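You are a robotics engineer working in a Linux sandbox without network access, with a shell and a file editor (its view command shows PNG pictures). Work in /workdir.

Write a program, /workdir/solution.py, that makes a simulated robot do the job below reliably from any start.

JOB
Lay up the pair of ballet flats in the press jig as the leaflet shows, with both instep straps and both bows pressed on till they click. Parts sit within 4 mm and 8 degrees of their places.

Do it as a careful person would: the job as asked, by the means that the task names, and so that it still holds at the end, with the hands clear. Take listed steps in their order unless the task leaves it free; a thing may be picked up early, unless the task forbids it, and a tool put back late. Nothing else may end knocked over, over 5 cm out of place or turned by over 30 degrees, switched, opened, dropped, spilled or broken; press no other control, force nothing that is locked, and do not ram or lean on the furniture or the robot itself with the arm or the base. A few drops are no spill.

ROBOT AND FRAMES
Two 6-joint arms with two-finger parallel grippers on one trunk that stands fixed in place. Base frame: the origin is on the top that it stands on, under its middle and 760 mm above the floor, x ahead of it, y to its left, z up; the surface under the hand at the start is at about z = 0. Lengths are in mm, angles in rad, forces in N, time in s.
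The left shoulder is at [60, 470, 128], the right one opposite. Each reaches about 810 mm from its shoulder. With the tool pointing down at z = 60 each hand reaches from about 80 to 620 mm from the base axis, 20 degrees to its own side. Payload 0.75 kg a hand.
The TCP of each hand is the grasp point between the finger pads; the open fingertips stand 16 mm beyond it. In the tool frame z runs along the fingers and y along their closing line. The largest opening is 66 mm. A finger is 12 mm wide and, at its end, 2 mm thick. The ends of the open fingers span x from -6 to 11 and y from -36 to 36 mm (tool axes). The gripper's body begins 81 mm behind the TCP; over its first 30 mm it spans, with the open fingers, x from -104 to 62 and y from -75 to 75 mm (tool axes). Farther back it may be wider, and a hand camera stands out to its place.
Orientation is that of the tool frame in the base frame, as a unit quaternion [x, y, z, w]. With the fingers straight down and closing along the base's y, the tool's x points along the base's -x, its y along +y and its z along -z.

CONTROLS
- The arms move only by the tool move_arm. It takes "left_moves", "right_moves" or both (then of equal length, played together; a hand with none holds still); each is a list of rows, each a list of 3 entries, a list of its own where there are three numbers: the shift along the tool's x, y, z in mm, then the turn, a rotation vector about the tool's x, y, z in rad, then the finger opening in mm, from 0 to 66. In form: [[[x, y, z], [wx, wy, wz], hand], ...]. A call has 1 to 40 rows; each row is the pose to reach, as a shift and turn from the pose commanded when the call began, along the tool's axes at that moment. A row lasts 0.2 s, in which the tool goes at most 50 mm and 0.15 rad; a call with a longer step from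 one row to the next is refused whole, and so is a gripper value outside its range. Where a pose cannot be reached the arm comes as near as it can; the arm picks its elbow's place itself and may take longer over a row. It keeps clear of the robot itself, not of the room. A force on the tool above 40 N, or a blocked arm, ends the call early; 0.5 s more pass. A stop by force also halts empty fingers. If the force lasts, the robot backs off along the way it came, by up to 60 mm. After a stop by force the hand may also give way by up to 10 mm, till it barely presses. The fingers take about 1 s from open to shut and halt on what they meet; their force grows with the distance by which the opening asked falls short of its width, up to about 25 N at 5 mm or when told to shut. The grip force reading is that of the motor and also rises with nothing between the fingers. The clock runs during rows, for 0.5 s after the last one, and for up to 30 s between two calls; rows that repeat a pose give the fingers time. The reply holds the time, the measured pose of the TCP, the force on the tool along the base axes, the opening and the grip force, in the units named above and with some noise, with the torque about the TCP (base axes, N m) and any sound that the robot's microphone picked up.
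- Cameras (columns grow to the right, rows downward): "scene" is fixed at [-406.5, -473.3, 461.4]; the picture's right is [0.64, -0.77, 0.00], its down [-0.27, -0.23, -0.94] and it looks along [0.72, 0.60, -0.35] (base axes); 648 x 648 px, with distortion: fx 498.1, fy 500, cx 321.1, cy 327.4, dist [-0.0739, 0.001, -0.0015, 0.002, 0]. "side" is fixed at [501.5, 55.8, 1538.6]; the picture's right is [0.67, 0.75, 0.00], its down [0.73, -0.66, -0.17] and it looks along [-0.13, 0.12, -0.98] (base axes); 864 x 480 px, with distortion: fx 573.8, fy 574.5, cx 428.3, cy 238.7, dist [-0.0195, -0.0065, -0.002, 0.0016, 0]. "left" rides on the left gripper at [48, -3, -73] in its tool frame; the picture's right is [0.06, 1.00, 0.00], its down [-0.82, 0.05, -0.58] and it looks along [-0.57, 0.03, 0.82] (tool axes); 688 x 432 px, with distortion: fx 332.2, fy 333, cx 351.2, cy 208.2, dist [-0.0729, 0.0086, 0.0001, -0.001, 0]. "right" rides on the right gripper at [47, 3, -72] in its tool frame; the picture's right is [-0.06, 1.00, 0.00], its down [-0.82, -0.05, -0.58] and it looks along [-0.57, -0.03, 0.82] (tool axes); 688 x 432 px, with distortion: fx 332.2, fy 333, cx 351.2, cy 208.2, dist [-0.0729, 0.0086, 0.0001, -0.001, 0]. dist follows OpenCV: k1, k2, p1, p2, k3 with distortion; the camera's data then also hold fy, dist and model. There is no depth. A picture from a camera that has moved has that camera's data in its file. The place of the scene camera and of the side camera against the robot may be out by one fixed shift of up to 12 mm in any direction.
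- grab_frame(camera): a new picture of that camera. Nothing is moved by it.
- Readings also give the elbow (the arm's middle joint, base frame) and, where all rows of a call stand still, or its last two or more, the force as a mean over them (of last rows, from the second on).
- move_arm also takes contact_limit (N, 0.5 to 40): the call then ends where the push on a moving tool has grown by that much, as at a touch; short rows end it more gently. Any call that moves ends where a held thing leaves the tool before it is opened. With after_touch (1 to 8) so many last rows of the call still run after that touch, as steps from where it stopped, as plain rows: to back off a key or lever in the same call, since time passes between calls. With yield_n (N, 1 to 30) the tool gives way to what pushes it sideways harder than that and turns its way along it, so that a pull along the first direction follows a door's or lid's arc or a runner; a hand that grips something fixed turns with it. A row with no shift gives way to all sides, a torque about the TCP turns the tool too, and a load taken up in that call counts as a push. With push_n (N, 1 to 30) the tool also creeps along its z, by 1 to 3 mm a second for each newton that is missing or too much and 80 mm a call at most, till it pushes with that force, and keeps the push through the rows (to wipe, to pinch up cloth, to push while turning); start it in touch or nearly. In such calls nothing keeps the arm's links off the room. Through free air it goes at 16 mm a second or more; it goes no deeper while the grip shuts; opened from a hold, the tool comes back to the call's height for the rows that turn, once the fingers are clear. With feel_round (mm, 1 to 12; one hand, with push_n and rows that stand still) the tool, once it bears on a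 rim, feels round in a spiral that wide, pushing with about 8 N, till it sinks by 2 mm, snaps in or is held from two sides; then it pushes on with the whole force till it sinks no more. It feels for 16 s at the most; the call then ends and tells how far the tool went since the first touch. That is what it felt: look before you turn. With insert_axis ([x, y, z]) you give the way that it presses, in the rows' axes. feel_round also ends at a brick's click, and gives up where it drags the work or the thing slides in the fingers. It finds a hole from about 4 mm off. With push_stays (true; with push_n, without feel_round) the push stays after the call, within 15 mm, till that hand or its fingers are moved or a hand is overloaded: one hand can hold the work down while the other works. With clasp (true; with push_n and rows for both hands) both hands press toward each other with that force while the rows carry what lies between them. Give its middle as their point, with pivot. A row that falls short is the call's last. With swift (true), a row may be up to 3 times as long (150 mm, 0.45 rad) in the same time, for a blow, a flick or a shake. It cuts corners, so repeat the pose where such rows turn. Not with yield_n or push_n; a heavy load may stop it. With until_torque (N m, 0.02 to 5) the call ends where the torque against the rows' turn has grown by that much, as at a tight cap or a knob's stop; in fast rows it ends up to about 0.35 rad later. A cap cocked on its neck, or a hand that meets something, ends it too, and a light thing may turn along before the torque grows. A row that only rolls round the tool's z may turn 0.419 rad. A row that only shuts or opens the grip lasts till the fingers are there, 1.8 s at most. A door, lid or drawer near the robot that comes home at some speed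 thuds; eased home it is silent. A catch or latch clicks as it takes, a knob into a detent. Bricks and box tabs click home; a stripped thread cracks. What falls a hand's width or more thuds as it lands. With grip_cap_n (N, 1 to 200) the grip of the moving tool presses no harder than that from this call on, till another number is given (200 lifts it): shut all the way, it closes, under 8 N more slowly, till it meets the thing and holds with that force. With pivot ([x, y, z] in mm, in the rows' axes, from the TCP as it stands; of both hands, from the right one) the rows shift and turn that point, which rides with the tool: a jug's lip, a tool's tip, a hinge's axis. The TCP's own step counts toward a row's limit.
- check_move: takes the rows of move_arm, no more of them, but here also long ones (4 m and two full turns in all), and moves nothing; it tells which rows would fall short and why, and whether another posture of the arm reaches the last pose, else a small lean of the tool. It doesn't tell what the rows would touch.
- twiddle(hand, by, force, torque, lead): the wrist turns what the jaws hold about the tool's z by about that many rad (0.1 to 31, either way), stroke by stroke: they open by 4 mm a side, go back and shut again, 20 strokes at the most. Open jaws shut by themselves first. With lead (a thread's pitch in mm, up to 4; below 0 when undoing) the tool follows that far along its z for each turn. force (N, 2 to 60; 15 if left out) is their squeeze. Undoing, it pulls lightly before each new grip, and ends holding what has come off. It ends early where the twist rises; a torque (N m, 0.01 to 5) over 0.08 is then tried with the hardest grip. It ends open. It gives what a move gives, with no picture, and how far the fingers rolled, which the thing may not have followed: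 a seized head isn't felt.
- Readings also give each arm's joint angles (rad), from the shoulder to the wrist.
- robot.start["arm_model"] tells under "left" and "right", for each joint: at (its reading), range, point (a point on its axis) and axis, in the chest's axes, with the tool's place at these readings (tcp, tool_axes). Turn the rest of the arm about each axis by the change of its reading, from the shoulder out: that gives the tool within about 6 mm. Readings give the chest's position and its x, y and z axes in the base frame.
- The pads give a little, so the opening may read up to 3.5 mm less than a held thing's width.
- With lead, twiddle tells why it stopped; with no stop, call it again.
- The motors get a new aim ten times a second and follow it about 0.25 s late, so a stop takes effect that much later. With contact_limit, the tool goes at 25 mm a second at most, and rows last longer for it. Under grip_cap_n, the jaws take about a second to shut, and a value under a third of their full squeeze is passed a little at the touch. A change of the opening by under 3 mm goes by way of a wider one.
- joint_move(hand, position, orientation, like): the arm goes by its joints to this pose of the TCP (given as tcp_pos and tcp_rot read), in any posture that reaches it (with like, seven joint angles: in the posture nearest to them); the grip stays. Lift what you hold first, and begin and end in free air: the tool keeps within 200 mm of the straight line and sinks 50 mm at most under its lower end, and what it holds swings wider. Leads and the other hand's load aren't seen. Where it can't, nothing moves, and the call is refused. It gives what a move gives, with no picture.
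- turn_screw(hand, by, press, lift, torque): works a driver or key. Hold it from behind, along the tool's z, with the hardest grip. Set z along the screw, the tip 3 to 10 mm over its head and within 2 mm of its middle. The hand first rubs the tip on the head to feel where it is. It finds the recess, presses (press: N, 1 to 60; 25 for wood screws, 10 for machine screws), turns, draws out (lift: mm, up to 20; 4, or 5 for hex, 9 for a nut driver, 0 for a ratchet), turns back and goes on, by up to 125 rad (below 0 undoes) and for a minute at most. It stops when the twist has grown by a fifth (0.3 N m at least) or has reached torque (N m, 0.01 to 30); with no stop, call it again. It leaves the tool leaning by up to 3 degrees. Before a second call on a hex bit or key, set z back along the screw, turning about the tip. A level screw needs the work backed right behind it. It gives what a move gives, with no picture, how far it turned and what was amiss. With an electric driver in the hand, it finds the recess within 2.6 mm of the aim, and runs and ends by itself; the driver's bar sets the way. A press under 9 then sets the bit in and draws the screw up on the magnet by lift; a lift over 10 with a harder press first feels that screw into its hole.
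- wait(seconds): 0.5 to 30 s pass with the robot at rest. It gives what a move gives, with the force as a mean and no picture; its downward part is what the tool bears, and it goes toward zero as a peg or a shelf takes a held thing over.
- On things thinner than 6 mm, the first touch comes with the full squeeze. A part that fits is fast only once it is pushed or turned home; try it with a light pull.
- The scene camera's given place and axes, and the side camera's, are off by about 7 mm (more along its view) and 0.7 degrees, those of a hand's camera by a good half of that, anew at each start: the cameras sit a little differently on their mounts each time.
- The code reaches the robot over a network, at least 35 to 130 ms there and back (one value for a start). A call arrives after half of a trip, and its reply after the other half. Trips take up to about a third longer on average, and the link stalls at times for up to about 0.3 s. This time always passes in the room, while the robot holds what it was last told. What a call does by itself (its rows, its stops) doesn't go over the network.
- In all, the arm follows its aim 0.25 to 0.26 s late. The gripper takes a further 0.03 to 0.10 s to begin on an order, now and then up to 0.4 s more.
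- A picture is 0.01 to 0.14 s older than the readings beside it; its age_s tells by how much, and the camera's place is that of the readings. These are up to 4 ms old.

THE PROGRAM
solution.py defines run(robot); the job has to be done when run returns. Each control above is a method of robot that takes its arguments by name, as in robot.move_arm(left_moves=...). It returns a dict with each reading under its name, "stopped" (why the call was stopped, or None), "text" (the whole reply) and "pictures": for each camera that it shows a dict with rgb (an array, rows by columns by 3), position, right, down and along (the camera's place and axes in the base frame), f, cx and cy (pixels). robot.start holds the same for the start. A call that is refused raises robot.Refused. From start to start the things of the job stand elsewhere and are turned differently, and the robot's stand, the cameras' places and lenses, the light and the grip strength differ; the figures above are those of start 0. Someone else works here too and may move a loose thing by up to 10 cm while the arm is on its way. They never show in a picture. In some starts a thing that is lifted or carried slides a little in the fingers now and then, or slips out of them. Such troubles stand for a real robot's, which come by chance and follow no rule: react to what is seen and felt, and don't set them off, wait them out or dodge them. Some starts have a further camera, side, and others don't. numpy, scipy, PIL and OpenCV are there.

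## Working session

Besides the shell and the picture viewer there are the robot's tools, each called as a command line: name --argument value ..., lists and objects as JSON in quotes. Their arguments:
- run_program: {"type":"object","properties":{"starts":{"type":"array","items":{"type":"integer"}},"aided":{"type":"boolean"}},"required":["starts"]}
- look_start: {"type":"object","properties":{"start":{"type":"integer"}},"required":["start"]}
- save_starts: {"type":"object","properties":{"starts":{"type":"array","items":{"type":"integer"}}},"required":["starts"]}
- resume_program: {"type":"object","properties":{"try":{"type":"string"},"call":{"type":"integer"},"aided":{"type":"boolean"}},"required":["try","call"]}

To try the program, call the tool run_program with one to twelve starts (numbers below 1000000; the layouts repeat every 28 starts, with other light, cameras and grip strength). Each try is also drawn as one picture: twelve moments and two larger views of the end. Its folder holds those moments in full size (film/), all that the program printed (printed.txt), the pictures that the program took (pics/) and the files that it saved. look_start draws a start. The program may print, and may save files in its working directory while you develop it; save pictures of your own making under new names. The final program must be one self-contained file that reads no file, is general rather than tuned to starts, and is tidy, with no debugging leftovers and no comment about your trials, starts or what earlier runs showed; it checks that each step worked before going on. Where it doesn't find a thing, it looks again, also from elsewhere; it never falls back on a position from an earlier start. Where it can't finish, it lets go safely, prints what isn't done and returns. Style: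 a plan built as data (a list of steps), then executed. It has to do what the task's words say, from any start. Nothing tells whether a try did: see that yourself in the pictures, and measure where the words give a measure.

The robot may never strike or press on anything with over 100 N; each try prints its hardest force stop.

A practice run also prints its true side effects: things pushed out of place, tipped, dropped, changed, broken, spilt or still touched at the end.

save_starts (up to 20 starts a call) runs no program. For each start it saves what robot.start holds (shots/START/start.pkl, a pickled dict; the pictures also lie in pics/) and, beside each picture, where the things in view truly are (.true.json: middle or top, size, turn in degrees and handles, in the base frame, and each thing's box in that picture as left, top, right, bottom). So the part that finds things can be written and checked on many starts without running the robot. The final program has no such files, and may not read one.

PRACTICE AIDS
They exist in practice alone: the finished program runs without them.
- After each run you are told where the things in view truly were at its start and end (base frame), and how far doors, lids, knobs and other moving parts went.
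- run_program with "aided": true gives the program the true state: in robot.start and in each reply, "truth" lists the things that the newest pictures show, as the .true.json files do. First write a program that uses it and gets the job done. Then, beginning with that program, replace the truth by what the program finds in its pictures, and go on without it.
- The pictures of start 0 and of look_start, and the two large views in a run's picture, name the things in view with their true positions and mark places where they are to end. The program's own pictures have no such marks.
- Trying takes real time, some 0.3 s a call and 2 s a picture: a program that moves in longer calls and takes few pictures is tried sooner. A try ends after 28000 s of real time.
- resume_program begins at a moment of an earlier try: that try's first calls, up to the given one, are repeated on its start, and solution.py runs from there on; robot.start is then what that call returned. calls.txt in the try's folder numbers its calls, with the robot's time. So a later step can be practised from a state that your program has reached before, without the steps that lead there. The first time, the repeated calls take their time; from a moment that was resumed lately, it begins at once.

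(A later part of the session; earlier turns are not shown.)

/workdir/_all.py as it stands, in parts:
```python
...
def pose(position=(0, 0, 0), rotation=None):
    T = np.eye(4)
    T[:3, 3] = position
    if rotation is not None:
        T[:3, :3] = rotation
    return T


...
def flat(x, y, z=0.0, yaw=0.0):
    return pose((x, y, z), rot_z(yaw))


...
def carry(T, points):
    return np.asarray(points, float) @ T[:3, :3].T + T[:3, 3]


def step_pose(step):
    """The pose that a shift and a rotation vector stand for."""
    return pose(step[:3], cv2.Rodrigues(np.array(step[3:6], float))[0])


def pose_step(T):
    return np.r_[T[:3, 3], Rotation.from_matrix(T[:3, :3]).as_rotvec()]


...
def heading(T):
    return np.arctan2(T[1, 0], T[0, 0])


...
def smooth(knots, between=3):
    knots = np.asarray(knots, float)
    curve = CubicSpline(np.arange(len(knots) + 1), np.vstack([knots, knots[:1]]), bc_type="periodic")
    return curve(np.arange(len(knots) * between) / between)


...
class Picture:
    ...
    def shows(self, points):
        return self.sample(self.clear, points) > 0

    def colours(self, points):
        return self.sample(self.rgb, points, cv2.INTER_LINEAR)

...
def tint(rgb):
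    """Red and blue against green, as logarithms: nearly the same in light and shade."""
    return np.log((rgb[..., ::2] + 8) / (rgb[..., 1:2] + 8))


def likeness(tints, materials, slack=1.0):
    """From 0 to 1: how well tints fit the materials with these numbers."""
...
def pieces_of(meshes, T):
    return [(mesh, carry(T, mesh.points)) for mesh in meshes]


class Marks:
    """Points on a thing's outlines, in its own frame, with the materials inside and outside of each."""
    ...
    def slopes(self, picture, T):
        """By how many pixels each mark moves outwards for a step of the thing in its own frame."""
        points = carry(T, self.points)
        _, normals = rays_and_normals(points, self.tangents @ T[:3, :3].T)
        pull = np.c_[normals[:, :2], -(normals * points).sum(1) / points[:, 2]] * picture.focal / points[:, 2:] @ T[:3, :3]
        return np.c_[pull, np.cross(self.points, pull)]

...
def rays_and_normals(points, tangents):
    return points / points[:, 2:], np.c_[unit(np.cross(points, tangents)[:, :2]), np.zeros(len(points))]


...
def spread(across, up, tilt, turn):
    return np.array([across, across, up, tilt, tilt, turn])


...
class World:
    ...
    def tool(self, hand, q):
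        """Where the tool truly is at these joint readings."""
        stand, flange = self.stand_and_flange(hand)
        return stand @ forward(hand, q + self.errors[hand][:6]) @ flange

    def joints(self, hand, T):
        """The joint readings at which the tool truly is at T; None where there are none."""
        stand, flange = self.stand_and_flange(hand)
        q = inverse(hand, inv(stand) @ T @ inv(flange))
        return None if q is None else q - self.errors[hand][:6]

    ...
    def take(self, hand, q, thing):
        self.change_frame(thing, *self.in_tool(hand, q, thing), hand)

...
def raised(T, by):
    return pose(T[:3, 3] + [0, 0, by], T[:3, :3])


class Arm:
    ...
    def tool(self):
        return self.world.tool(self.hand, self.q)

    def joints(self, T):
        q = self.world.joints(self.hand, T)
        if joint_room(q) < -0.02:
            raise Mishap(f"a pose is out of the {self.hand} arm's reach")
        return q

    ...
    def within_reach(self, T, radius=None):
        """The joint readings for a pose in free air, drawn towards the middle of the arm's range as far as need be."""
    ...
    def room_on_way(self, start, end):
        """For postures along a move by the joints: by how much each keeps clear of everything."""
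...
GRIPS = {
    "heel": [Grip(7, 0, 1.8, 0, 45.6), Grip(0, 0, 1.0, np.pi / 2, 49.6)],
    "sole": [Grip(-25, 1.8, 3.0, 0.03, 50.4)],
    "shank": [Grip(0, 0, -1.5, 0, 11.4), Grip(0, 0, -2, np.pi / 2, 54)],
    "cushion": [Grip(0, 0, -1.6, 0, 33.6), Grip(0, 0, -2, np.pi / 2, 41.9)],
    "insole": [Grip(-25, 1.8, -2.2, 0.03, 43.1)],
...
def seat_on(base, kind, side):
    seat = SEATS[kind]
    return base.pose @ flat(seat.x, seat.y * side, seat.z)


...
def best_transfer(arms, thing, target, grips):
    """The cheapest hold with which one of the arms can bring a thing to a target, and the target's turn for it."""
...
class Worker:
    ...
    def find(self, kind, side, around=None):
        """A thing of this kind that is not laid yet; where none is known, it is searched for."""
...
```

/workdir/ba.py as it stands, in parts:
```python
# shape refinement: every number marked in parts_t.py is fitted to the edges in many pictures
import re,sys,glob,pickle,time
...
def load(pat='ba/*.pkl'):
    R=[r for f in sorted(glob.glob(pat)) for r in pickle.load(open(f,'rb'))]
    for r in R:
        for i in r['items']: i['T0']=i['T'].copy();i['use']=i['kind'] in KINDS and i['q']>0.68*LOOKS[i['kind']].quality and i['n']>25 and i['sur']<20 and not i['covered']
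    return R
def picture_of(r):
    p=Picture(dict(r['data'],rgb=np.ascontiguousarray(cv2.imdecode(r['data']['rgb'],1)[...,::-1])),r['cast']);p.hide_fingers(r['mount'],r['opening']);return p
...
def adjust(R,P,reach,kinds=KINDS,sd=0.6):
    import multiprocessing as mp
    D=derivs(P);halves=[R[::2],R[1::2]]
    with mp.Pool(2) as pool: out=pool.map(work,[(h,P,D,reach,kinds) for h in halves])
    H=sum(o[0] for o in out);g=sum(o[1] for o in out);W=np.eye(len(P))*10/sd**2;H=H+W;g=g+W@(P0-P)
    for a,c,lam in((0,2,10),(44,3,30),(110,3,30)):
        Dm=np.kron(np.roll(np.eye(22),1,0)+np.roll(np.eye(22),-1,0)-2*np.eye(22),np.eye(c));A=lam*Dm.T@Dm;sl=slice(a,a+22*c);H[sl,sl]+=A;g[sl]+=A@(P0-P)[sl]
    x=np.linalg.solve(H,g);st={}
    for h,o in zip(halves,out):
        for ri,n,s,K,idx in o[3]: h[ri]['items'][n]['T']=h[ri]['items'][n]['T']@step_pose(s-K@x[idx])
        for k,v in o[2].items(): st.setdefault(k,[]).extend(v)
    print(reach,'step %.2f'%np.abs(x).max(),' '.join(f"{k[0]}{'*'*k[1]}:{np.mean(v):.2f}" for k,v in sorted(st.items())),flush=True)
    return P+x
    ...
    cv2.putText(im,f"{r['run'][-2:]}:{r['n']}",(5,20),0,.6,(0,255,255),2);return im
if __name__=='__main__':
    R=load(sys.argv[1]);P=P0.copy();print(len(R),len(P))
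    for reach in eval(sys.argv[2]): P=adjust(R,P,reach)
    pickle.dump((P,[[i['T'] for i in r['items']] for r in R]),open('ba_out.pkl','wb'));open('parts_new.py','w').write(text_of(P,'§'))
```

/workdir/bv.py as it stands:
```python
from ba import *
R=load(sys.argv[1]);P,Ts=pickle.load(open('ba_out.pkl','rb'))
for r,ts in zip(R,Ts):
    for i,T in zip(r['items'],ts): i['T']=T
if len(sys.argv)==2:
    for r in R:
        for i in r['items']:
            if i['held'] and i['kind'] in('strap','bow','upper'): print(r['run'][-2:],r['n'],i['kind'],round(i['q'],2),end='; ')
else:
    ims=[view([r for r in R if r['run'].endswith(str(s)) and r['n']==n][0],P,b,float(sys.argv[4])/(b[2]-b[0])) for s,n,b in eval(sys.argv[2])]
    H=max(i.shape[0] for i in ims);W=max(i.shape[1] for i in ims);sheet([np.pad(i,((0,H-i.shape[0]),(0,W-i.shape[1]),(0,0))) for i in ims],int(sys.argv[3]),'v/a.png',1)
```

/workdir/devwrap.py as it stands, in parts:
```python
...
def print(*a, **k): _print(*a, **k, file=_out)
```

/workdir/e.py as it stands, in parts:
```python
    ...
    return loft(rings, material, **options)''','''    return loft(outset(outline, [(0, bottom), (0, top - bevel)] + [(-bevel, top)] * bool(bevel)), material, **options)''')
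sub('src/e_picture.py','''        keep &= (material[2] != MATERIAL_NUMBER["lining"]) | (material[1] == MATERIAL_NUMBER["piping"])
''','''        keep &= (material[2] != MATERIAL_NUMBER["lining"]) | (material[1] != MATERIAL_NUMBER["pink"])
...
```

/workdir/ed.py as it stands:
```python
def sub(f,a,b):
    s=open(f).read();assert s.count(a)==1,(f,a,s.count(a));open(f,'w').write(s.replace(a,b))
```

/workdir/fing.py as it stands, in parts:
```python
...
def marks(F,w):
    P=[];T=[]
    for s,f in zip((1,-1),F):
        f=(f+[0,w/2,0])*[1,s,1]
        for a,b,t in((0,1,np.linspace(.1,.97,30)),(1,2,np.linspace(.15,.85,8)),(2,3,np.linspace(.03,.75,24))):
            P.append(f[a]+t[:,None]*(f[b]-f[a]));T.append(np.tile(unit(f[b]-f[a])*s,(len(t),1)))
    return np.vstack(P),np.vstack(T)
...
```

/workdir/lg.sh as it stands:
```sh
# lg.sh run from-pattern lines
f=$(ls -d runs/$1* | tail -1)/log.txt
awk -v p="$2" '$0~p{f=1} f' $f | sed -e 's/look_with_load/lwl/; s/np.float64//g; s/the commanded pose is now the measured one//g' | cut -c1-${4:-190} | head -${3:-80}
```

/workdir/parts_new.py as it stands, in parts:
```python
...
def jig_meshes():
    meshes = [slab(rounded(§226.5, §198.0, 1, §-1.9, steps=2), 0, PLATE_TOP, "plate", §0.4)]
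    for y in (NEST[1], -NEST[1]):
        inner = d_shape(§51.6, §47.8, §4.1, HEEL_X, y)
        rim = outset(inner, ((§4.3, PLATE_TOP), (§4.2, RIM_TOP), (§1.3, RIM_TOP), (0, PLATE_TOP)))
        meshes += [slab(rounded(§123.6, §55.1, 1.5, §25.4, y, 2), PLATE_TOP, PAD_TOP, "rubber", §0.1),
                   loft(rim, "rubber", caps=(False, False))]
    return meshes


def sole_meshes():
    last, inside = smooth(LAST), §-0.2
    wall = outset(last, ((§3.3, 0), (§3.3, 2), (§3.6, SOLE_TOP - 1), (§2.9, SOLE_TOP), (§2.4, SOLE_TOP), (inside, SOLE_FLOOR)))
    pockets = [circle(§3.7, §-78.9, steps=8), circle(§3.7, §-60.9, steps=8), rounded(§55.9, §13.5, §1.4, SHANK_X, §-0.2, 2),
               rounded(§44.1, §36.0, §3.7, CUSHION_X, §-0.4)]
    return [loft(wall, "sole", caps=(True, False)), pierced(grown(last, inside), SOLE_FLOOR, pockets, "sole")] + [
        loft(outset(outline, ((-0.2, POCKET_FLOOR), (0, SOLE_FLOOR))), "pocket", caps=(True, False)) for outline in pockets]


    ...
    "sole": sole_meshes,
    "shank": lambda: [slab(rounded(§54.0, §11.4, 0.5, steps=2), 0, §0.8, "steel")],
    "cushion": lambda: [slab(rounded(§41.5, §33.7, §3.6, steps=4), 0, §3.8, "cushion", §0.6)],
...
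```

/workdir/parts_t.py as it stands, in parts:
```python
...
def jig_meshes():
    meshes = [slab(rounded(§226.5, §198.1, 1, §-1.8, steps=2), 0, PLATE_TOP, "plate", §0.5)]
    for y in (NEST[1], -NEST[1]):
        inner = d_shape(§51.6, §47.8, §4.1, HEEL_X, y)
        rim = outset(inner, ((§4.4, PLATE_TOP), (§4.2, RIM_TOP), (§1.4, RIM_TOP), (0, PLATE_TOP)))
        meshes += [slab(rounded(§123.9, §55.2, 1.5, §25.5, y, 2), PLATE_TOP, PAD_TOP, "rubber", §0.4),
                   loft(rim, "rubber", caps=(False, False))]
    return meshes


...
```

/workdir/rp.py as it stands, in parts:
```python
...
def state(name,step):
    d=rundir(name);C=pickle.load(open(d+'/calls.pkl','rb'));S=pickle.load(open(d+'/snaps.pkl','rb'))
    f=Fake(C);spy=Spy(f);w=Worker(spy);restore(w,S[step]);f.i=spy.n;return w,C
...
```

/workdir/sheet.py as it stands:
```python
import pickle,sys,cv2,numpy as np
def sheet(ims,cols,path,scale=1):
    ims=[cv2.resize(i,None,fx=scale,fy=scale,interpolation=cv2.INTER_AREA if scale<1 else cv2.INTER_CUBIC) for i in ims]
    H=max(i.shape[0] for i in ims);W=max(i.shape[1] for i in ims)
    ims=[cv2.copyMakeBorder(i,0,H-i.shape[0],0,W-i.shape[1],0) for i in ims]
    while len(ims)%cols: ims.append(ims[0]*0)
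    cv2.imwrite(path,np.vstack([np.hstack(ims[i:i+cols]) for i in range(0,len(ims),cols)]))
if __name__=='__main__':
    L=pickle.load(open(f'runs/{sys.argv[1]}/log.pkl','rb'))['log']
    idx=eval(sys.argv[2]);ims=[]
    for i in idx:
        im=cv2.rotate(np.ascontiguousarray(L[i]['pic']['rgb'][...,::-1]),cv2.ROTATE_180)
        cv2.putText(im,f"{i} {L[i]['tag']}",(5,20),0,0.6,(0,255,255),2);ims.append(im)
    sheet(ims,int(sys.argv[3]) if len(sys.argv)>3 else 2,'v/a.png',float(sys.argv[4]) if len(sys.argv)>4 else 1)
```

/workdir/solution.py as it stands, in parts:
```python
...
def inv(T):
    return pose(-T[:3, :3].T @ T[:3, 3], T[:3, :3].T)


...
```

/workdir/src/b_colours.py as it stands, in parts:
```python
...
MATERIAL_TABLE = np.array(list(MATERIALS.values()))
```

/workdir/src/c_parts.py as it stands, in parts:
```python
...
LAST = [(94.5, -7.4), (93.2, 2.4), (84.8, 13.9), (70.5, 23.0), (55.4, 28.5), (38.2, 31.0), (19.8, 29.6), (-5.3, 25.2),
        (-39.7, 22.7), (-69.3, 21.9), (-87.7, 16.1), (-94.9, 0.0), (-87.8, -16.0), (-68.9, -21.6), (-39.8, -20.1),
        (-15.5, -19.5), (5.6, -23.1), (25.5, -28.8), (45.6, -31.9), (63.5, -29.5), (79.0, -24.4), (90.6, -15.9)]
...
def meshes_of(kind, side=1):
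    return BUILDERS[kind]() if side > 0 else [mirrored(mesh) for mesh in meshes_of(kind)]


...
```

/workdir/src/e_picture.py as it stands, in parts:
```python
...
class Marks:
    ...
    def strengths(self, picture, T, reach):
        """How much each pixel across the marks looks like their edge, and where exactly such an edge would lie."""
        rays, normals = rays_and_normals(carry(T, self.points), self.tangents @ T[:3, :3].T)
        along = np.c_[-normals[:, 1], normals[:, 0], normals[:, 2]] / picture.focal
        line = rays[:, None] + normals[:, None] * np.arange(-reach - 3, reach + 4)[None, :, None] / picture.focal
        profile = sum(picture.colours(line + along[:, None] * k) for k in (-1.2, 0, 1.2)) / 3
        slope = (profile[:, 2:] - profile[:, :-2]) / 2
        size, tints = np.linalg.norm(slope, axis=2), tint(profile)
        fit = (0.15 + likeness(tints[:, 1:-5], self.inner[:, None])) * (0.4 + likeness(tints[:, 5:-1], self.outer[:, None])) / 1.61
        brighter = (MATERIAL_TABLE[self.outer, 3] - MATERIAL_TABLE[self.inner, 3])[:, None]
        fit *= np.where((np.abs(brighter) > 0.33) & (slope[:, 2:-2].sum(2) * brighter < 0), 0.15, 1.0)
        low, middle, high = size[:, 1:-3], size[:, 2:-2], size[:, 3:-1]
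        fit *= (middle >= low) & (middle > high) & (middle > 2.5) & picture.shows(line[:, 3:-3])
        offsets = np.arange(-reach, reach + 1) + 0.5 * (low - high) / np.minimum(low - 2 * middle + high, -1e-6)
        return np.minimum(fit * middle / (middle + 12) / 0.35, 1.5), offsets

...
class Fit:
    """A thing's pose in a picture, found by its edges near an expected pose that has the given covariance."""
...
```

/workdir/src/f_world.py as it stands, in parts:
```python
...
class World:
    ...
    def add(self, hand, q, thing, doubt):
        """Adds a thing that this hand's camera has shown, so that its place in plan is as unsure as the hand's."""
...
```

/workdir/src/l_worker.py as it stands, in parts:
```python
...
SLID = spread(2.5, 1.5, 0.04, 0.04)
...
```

View /workdir/v/a.png

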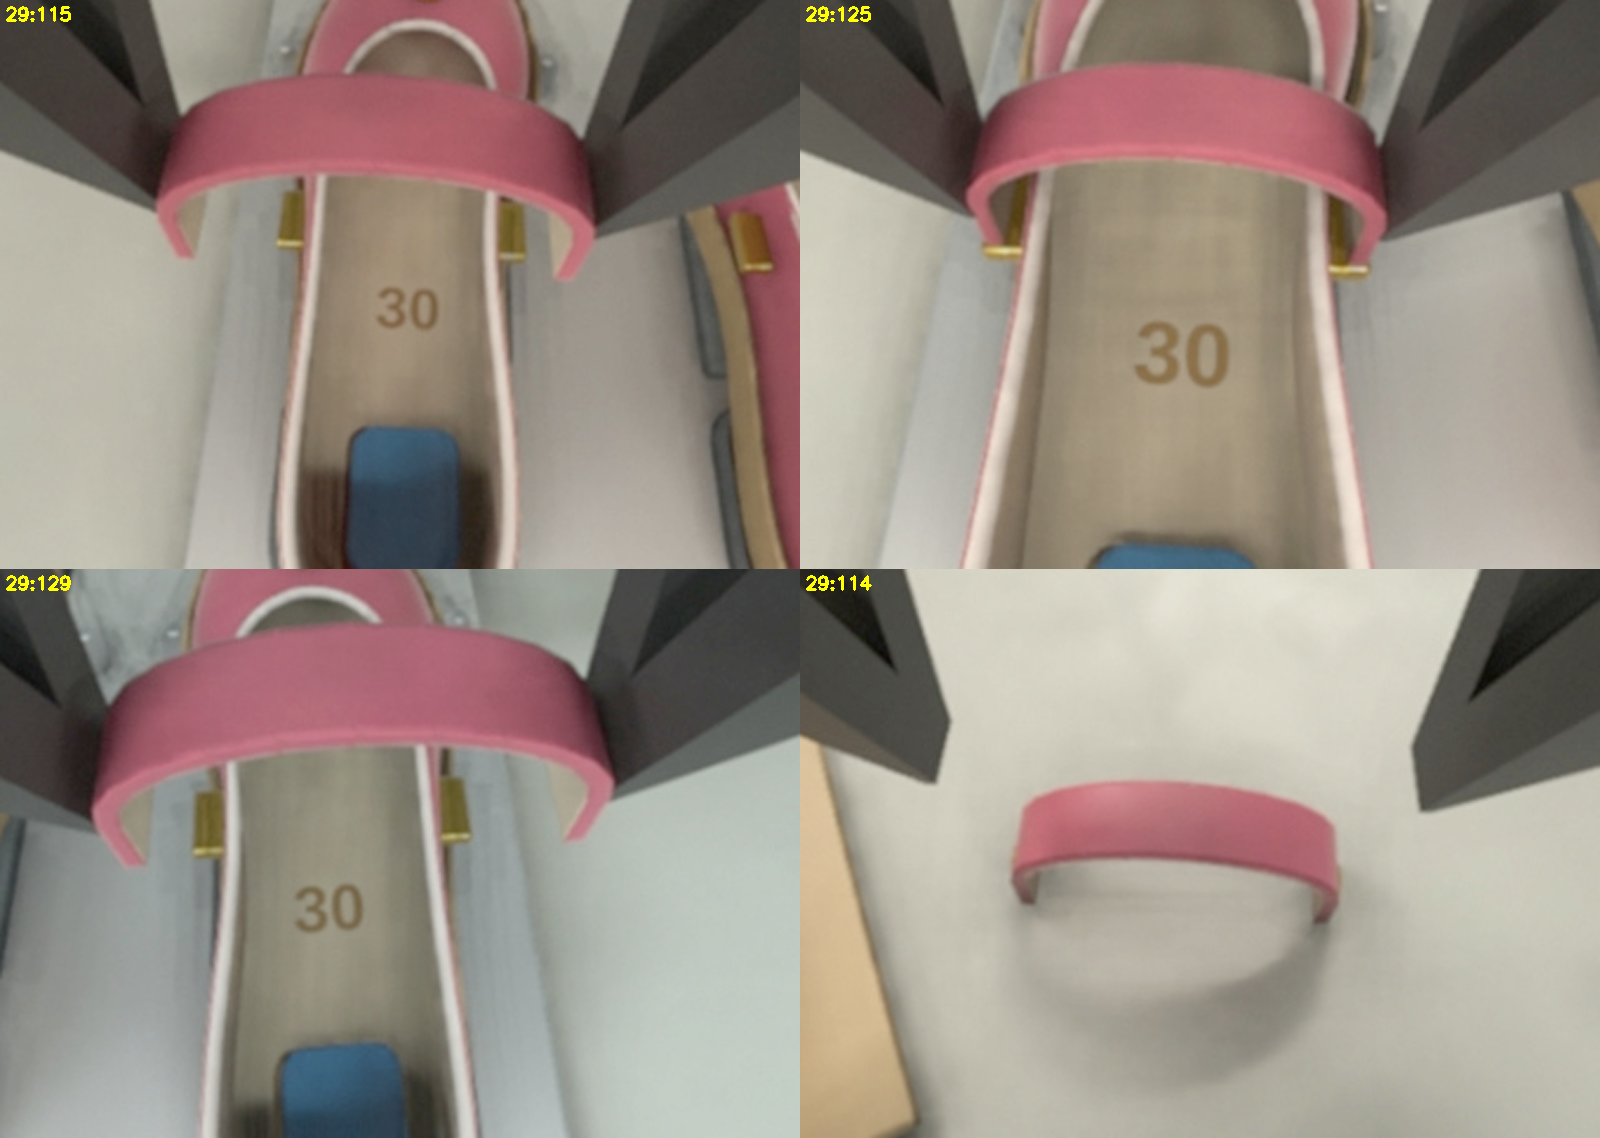

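```bash
cd /workdir && python3 bv.py 'ba/013*' "[(29,115,(200,200,500,350)),(32,115,(200,200,500,350)),(29,129,(200,200,500,350)),(29,114,(200,200,500,350))]" 2 750
```

```text
(no output)
```

View /workdir/v/a.png

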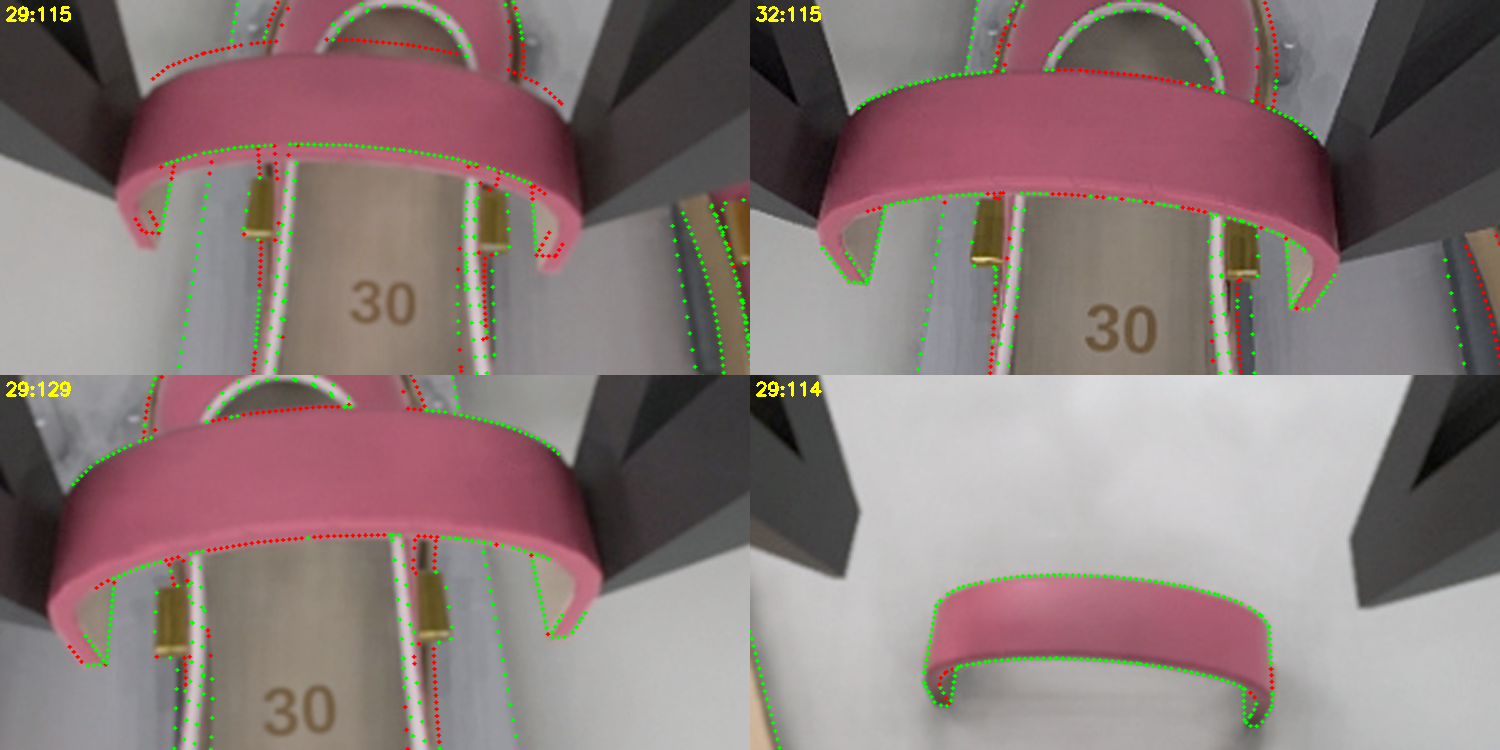

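```bash
cd /workdir && cp parts_new.py parts_t.py && python3 - <<'EOF'
from ed import sub
sub('parts_t.py','smooth(LAST), §-0.2','smooth(LAST), §0.3')
sub('parts_t.py','"rubber", §0.1)','"rubber", §0.4)')
sub('parts_t.py','0, §0.8, "steel"','0, §1.2, "steel"')
EOF
sed 's/§//g' parts_t.py > src/c_parts.py && cat > bench.py <<'EOF'
# convergence and false-fit benchmark on stored pictures
from ba import *
import multiprocessing as mp
def prepare(pat):
    R=load(pat);P,Ts=pickle.load(open('ba_out.pkl','rb'))
    for r,ts in zip(R,Ts):
        for i,T in zip(r['items'],ts): i['T']=T
    rng=np.random.default_rng(0);groups={}
    for ri,r in enumerate(R):
        for n,i in enumerate(r['items']):
            if i['use'] and i['n']>55: groups.setdefault((i['kind'],i['held']),[]).append((ri,n))
    return R,[v[j] for k,v in sorted(groups.items()) for j in rng.permutation(len(v))[:14]]
def one(job):
    ri,n=job;r=R[ri];i=r['items'][n];pic=picture_of(r);rng=np.random.default_rng(ri*100+n)
    others=[p for k,o in enumerate(r['items']) if k!=n for p in pieces_of(meshes_of(o['kind'],o['side']),o['T'])];ms=meshes_of(i['kind'],i['side'])
    sd=SLID if i['held'] else spread(3,.5,.01,.03);tight=spread(.4,.3,.005,.005)
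    fits=[Fit(pic,ms,i['T'],np.diag(tight**2),others,rng)]+[Fit(pic,ms,i['T']@step_pose(rng.normal(size=6)*sd*.8),np.diag(sd**2),others,rng) for _ in range(3)]
    best=max(fits,key=lambda f:f.quality)
    if not best.count: return None
    S=best.marks.slopes(pic,best.pose);err=[np.sqrt(np.mean((S@pose_step(inv(best.pose)@f.pose))**2)) for f in fits[1:]]
    a=rng.uniform(0,6.3);fl=[Fit(pic,ms,best.pose@flat(d*np.cos(a+d),d*np.sin(a+d),0,rng.normal()*.1),np.diag(tight**2),others,rng).quality for d in (4,9)]
    return (i['kind'],i['held']),best.quality,np.mean(np.array(err)<1.0),max(fl)
def report(tag):
    with mp.Pool(2) as pool: out=[o for o in pool.map(one,J) if o]
    print(tag,'conv %.3f true %.3f false %.3f'%tuple(np.mean([o[k] for o in out]) for k in (2,1,3)))
    print('  '+' '.join(f"{k[0]}{'*'*k[1]}:"+'%.0f(%.0f)/%.0f/%.0f'%(100*np.mean([o[1] for o in out if o[0]==k]),100*min(o[1] for o in out if o[0]==k),100*np.mean([o[3] for o in out if o[0]==k]),100*np.mean([o[2] for o in out if o[0]==k])) for k in sorted({o[0] for o in out})),flush=True)
R,J=prepare('ba/013*')
def variant(pen,pol,floor=0.4,k=12):
    def strengths(self, picture, T, reach):
        rays, normals = rays_and_normals(carry(T, self.points), self.tangents @ T[:3, :3].T)
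        along = np.c_[-normals[:, 1], normals[:, 0], normals[:, 2]] / picture.focal
        line = rays[:, None] + normals[:, None] * np.arange(-reach - 3, reach + 4)[None, :, None] / picture.focal
        profile = sum(picture.colours(line + along[:, None] * k) for k in (-1.2, 0, 1.2)) / 3
        slope = (profile[:, 2:] - profile[:, :-2]) / 2
        size, tints = np.linalg.norm(slope, axis=2), tint(profile)
        own=likeness(tints, self.inner[:, None]);distinct=1-likeness(MATERIAL_TABLE[self.outer,:2],self.inner)[:,None]
        fit = (0.15 + own[:, 1:-5]) * (floor + likeness(tints[:, 5:-1], self.outer[:, None])) / 1.15/(1+floor)
        fit *= 1-pen*distinct**2*own[:,6:]
        brighter = (MATERIAL_TABLE[self.outer, 3] - MATERIAL_TABLE[self.inner, 3])[:, None]
        fit *= np.where((np.abs(brighter) > 0.33) & (slope[:, 2:-2].sum(2) * brighter < 0), 0.15+pol*distinct**4, 1.0)
        low, middle, high = size[:, 1:-3], size[:, 2:-2], size[:, 3:-1]
        fit *= (middle >= low) & (middle > high) & (middle > 2.5) & picture.shows(line[:, 3:-3])
        offsets = np.arange(-reach, reach + 1) + 0.5 * (low - high) / np.minimum(low - 2 * middle + high, -1e-6)
        return np.minimum(fit * middle / (middle + k) / 0.35, 1.5), offsets
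    Marks.strengths=strengths
if __name__=='__main__':
    for v in eval(sys.argv[1]):
        if v: variant(*v)
        report(v)
EOF
time python3 bench.py "[None,(0.85,0),(0.85,0.7),(0.85,0.7,0.7)]"
```

```text
None conv 0.970 true 0.886 false 0.337
  bow:78(66)/36/98 bow*:82(75)/26/100 cushion:94(87)/30/98 cushion*:91(84)/34/98 gel:93(83)/29/95 gel*:95(93)/34/100 heel:84(73)/28/100 heel*:92(81)/22/100 insole:96(90)/43/100 insole*:94(93)/26/98 jig:90(84)/37/93 shank:90(68)/48/100 shank*:94(89)/44/93 sole:90(72)/36/98 sole*:94(92)/34/100 strap:90(84)/40/100 strap*:65(54)/18/100 tray:92(74)/39/88 upper:79(71)/38/100 upper*:76(69)/28/83
(0.85, 0) conv 0.977 true 0.883 false 0.309
  bow:77(64)/34/98 bow*:82(74)/23/100 cushion:94(86)/31/98 cushion*:91(83)/29/100 gel:93(83)/29/95 gel*:95(93)/27/100 heel:84(73)/30/100 heel*:92(80)/20/100 insole:95(90)/38/100 insole*:94(91)/23/100 jig:90(84)/40/93 shank:90(68)/38/93 shank*:93(89)/31/100 sole:90(72)/32/98 sole*:94(92)/30/100 strap:89(83)/39/100 strap*:63(54)/14/100 tray:92(71)/35/93 upper:79(70)/37/100 upper*:75(68)/26/90
(0.85, 0.7) conv 0.982 true 0.897 false 0.316
  bow:79(68)/35/98 bow*:83(76)/24/100 cushion:94(86)/31/98 cushion*:91(83)/29/100 gel:94(83)/29/100 gel*:96(94)/28/100 heel:88(75)/29/100 heel*:94(88)/21/100 insole:95(90)/39/100 insole*:94(91)/24/100 jig:90(84)/41/93 shank:90(68)/38/93 shank*:93(89)/31/100 sole:90(73)/33/98 sole*:94(91)/30/100 strap:92(87)/40/100 strap*:83(79)/23/100 tray:92(71)/35/93 upper:81(72)/36/100 upper*:77(68)/29/95
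(0.85, 0.7, 0.7) conv 0.979 true 0.901 false 0.325
  bow:80(69)/36/98 bow*:84(76)/25/100 cushion:95(89)/33/100 cushion*:93(88)/31/100 gel:94(83)/30/100 gel*:96(94)/29/100 heel:88(75)/32/98 heel*:94(88)/22/100 insole:95(90)/40/100 insole*:94(91)/23/100 jig:91(84)/38/93 shank:90(69)/39/93 shank*:93(87)/30/100 sole:90(73)/34/100 sole*:94(92)/32/100 strap:92(87)/40/100 strap*:85(82)/25/100 tray:93(81)/36/88 upper:81(72)/38/100 upper*:78(69)/29/90
real	4m15.162s
user	8m25.670s
sys	0m1.528s
```

```bash
cd /workdir && python3 - <<'EOF'
from ed import sub
sub('src/e_picture.py','''        fit = (0.15 + likeness(tints[:, 1:-5], self.inner[:, None])) * (0.4 + likeness(tints[:, 5:-1], self.outer[:, None])) / 1.61
''','''        own, distinct = likeness(tints, self.inner[:, None]), 1 - likeness(MATERIAL_TABLE[self.outer, :2], self.inner)[:, None]
        fit = (0.15 + own[:, 1:-5]) * (0.5 + likeness(tints[:, 5:-1], self.outer[:, None])) / 1.72
        fit *= 1 - 0.85 * distinct ** 2 * own[:, 6:]
''')
sub('src/e_picture.py','''brighter < 0), 0.15, 1.0)''','''brighter < 0), 0.15 + 0.7 * distinct ** 4, 1.0)''')
EOF
./lg.sh 013_start31 "STOCK" 1 900; ./lg.sh 013_start31 "STEP sole -1" 60
```

```text
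STOCK insole(325,585)q0.97 upper(239,341)q0.74 sole(304,437)q0.87 jig(323,197)q0.79 insole(288,-152)q0.95 upper(302,30)q0.82 sole(298,-55)q0.86 tray(332,622)q0.00 tray(291,-190)q0.00 leaflet(464,234)q0.85 heel(118,-206)q0.95 heel(482,507)q0.98 strap(387,-340)q0.91 strap(167,611)q0.86 bow(444,-120)q0.79 bow(462,632)q0.74 cushion(322,665)q0.96 cushion(302,-233)q0.98 gel(364,-235)q0.96 gel(258,670)q0.00 shank(230,-230)q0.97 shank(396,661)q0.98
STEP sole -1 call 233 real 254 cpu 34
   pic51 c235 inspect<pick insole:0.84/187/3/3 upper:0.73/210/2/2 tray:0.91/125/2/2 jig:0.84/81/3/3 heel:0.77/55/3/3 sole:0.88/188/1/1
     c238 approach off [ 0.5  0.7 -2.3] yaw 3.7 lag [ 1  9 -1  1  5  5]
   pic52 c239 pick<lay tray:0.98/38/1/1 bow:0.76/82/3/3 sole:0.88/204/0/0
     c242 approach off [-0.3  1.1 -4.8] yaw -4.2 lag [ 0 14  0  2  5  1]
     c245 approach off [-0.   0.7 -4.2] yaw 3.7 lag [ 0 17  4  1  1  4]
     c248 approach off [ 0.1 -0.2 -1.3] yaw 1.8 lag [-1 18  5  4 -1  4]
     c249 open 62 -> 62.3 moved [ 0.6  0.1 -1.3] F2
     c250 l lower    tip [275.9 -56.1   9.2] off [1.2 0.  5.5] lag [-2  8  6  2  1  0] F0 w62.3
     c252 l lower    tip [276.4 -56.9   7.7] off [ 1.7 -0.8  8. ] lag [-1 10 -7  0 11  2] F3 w62.3
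     c254 l lower    tip [276.1 -56.9   7.7] off [ 1.4 -0.8  8. ] lag [-1  9 -5  0 10  3] F2 w62.3
     c256 l lower    tip [275.9 -56.7   7.1] off [ 1.2 -0.6  7.4] lag [ 0 10 -5 -1 11  3] F3 w62.3
     c258 open 0 -> 0.2 moved [-0.7  0.1  0.7] F-3
sole: the fingers closed to 0 mm on the sole
     c259 open 10 -> 10.0 moved [ 0.8 -0.6  1.7] F-2
     c261 open 66 -> 65.9 moved [0.4 0.1 1. ] F-2
   pic53 c263 inspect<pick insole:0.83/191/4/4 upper:0.73/199/1/1 tray:0.97/110/3/3 bow:0.76/51/1/1 heel:0.63/30/3/3 sole:0.87/186/0/0
     c266 approach off [-0.3 -0.7  6.7] yaw 1.3 lag [1 8 1 2 4 7]
   pic54 c267 pick<lay tray:0.98/40/1/1 insole:0.87/46/2/2 upper:0.70/180/2/2 bow:0.74/78/2/2 sole:0.89/193/1/1
     c268 open 62 -> 61.9 moved [ 0.3  0.2 -2. ] F2
     c269 l lower    tip [275.3 -56.4   5.6] off [ 0.6 -0.3  1.7] lag [ 1  8 -5 -1  9  0] F3 w61.9
     c271 l lower    tip [275.3 -56.8   4. ] off [ 0.7 -0.6  1.5] lag [ 1 10 -8 -1 10  2] F4 w61.9
     c272 open 0 -> 50.4 moved [ 0.1  0.4 -1.2] F2
sole: the left arm finds no clear way
     c274 open 60 -> 60.0 moved [ 0.3 -0.3  2.4] F-3
     c276 open 66 -> 65.8 moved [-0.5  0.   4.4] F-3
   pic55 c278 inspect<pick upper:0.75/221/1/1 insole:0.84/189/1/1 tray:0.93/122/1/1 jig:0.82/95/3/3 heel:0.86/95/1/1 sole:0.29/190/5/57
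sole: the sole was not where it had been
   pic56 c281 find<lose upper:0.85/138/1/1 insole:0.99/83/0/0 jig:0.68/102/0/0 sole:0.84/129/0/0 tray:0.92/66/1/1
     c282 open 76 -> 66.0 moved [0.1 1.3 0.2] F-5
     c284 open 66 -> 66.0 moved [-0.1 -0.3  0.4] F-8
not done sole -1
END call 285 real 296 cpu 36
```

```bash
cd /workdir && cat > t1.py <<'EOF'
from rp import *
w,C=state('013_start31',('sole',-1))
thing=w.find('sole',-1);base=w.find('jig',1);tg=seat_on(base,'sole',-1)
hold,turn=best_transfer(w.arms.values(),thing,tg,GRIPS['sole'][:1]);arm=hold.arm
print(arm.hand,hold.cost,thing.pose[:3,3],np.degrees(heading(thing.pose)),hold.tool.round(2))
arm.q=arm.joints(thing.pose@hold.tool);w.world.take(arm.hand,arm.q,thing);arm.load=thing;arm.width=50
start=arm.within_reach(raised(arm.tool,45));goal=arm.within_reach(raised(tg@turn@hold.tool,70)@pose((25,0,0)))
print(start,goal,arm.room_on_way(start,goal))
ends=[w.world.tool(arm.hand,q) for q in (start,goal)]
for height,radius in ((100, None), (130, None), (170, None), (150, 380), (230, 380), (300, 300), (340, 240)):
    first, last = (arm.within_reach(raised(T, max(height - T[2, 3], 0)), radius) for T in ends)
    print(height,radius,*[arm.room_on_way(a,b).round() for a,b in((start,first),(first,last),(last,goal))])
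EOF
python3 t1.py
```

```text
left 0.3520800430190043 [298.15 -53.42  -0.16] 0.6235659833966035 [[ -1.     0.03   0.   -22.  ]
 [  0.03   1.     0.    -1.89]
 [  0.     0.    -1.    18.7 ]
 [  0.     0.     0.     1.  ]]
[1.17 0.88 0.72 0.01 1.56 1.09] [0.98 0.16 1.78 0.01 1.22 0.88] [12.94  8.06 10.82 15.72 20.41 24.72 28.52 32.04 35.14 37.67 39.87 41.6  42.85 43.67 47.04 54.23 63.7 ]
100 None [13. 18. 28. 39.] [39. 40. 42. 45. 47. 49. 51. 52. 53. 53. 54. 54. 53. 52. 51. 50. 51. 56. 64.] [64. 64.]
130 None [13. 25. 45. 67.] [67. 69. 72. 74. 76. 78. 79. 80. 80. 80. 80. 79. 78. 77. 75. 75. 77. 81.] [81. 72. 64.]
170 None [ 13.  25.  44.  65.  86. 106.] [106. 110. 113. 113. 113. 113. 113. 113. 113. 114. 115. 116. 117. 119. 118. 116. 115. 115. 116.] [116.  97.  79.  64.]
150 380 [13. 11. 19. 28. 36. 44. 51. 57. 63. 69. 74. 78. 81. 83. 85. 88.] [ 88.  90.  93.  96. 101.] [101.  81.  64.]
230 380 [ 13.  19.  37.  55.  72.  87. 102. 116. 128. 137. 136. 136. 139.] [139. 157. 170. 172. 162.] [162. 150. 133. 113.  95.  78.  64.]
300 300 [ 13.  24.  46.  68.  89. 109. 127. 145. 141. 139. 138. 140. 144. 151. 160. 172.] [172. 184. 197. 211. 224.] [224. 220. 205. 188. 167. 146. 125. 103.  82.  64.]
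340 240 [ 13.  25.  48.  71.  93. 113. 133. 148. 143. 140. 139. 140. 144. 150. 158. 168. 181. 195. 210.] [210. 219. 221. 218. 216.] [216. 217. 219. 222. 209. 193. 171. 149. 127. 105.  84.  64.]
```

```bash
cd /workdir && python3 - <<'EOF'
import json,glob
seen=set()
for f in sorted(glob.glob('shots/*/pics/*.true.json'))[:40]:
    d=json.load(open(f))
    for t in (d if isinstance(d,list) else d.get('things',d)):
        if t['name'] not in seen: seen.add(t['name']);print({k:v for k,v in t.items() if k not in('box',)})
EOF
grep -h "TRUE shank\|TRUE cushion\|TRUE heel\|TRUE gel" runs/013_start29/log.txt; grep -h -B1 -A3 "pick<lay.*shank" runs/013_start29/log.txt | head -20
```

```text
{'name': 'low heel', 'centre': [551.0, 501.0, 7.0], 'size': [46.0, 50.0, 14.0], 'yaw': -50.0, 'tilt': 0, 'foot_top_z': [0.0, 14.0]}
{'name': 'left cup sole', 'centre': [294.0, 385.0, 7.0], 'size': [70.0, 197.0, 14.0], 'yaw': -98.0, 'tilt': 0, 'foot_top_z': [0.0, 14.0]}
{'name': 'steel shank', 'centre': [382.0, 634.0, 17.0], 'size': [12.0, 54.0, 4.0], 'yaw': -101.0, 'tilt': 0, 'foot_top_z': [15.0, 19.0]}
{'name': 'forefoot cushion', 'centre': [311.0, 648.0, 17.0], 'size': [34.0, 42.0, 4.0], 'yaw': -101.0, 'tilt': 0, 'foot_top_z': [15.0, 19.0]}
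{'name': 'left insole', 'centre': [304.0, 568.0, 17.0], 'size': [63.0, 190.0, 3.0], 'yaw': -101.0, 'tilt': 0, 'foot_top_z': [15.0, 18.0]}
{'name': 'gel heel pad', 'centre': [250.0, 659.0, 18.0], 'size': [23.0, 29.0, 6.0], 'yaw': -101.0, 'tilt': 0, 'foot_top_z': [15.0, 21.0]}
{'name': 'left pink upper', 'centre': [87.0, 245.0, 22.0], 'size': [63.0, 190.0, 45.0], 'yaw': 167.0, 'tilt': 0, 'foot_top_z': [0.0, 45.0]}
{'name': 'right cup sole', 'centre': [300.0, -53.0, 7.0], 'size': [70.0, 197.0, 14.0], 'yaw': -89.0, 'tilt': 0, 'foot_top_z': [0.0, 14.0]}
{'name': 'right insole', 'centre': [295.0, -150.0, 17.0], 'size': [63.0, 190.0, 3.0], 'yaw': -90.0, 'tilt': 0, 'foot_top_z': [15.0, 18.0]}
{'name': 'right pink upper', 'centre': [287.0, 38.0, 22.0], 'size': [63.0, 190.0, 45.0], 'yaw': -85.0, 'tilt': 0, 'foot_top_z': [0.0, 45.0]}
{'name': 'instep strap', 'centre': [471.0, 765.0, 15.0], 'size': [55.0, 12.0, 30.0], 'yaw': 164.0, 'tilt': 0, 'foot_top_z': [0.0, 30.0]}
{'name': 'white bow', 'centre': [515.0, 594.0, 5.0], 'size': [38.0, 18.0, 10.0], 'yaw': -63.0, 'tilt': 0, 'foot_top_z': [0.0, 10.0]}
   TRUE heel [249.0, 152.0, 18.0] yaw -90.0 tilt 2 [10.0, 26.0] est [245.  154.3  10.7] -0.6 0.9
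   TRUE heel [248.0, 48.0, 17.0] yaw -90.0 tilt 0 [10.0, 24.0] est [242.9  50.8  10.2] -0.3 2.7
   TRUE shank [301.0, 152.0, 23.0] yaw -90.0 tilt 0 [21.0, 25.0] est [296.3 155.1  21.3] 179.4 0.5
   TRUE shank [300.0, 48.0, 23.0] yaw -90.0 tilt 0 [21.0, 25.0] est [295.4  51.5  21.1] 0.0 1.1
   TRUE cushion [361.0, 151.0, 23.0] yaw -90.0 tilt 0 [21.0, 25.0] est [357.  154.6  21. ] -0.6 0.7
   TRUE cushion [361.0, 50.0, 23.0] yaw -90.0 tilt 0 [21.0, 25.0] est [355.9  53.   21.6] -0.1 0.3
   TRUE gel [252.0, 150.0, 28.0] yaw -89.0 tilt 0 [25.0, 31.0] est [248.5 154.6  25. ] 0.2 0.9
   TRUE gel [252.0, 48.0, 28.0] yaw -90.0 tilt 0 [25.0, 31.0] est [247.   52.9  25. ] -0.1 0.5
     c197 approach off [ 0.7 -0.4  0.6] yaw 0.2 lag [ 5  4  0  1  3 10]
   pic50 c198 pick<lay tray:0.95/49/0/0 insole:0.91/44/6/6 bow:0.67/90/2/2 strap:0.95/63/1/1 shank:0.87/142/1/1
     c199 open 23 -> 23.4 moved [-0.3  1.  -0.9] F1
     c200 l lower    tip [376.  527.9  15.4] off [0.3 0.2 1.1] lag [ 3  1 -2  3  5 -1] F4 w23.4
     c202 l lower    tip [375.5 529.3  14.6] off [-0.2  1.5  1.1] lag [ 0 -1  1  0  2  0] F4 w23.4
--
     c226 approach off [0.7 0.6 2.3] yaw 4.4 lag [2 2 2 1 3 0]
   pic56 c227 pick<lay tray:0.91/89/1/1 insole:0.83/149/2/2 cushion:0.95/114/4/4 gel:0.97/60/0/0 bow:0.78/29/2/2 shank:0.89/164/1/1
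     c228 open 23 -> 23.1 moved [ 0.3  0.2 -0.1] F3
     c229 r lower    tip [ 254.2 -326.4   15. ] off [1.  0.2 0.9] lag [ 2  1 -1 -2  5  1] F4 w23.1
     c231 r lower    tip [ 254.  -326.4   14.8] off [0.7 0.2 1.3] lag [ 2 -3  1 -1  4 -1] F3 w23.1
```

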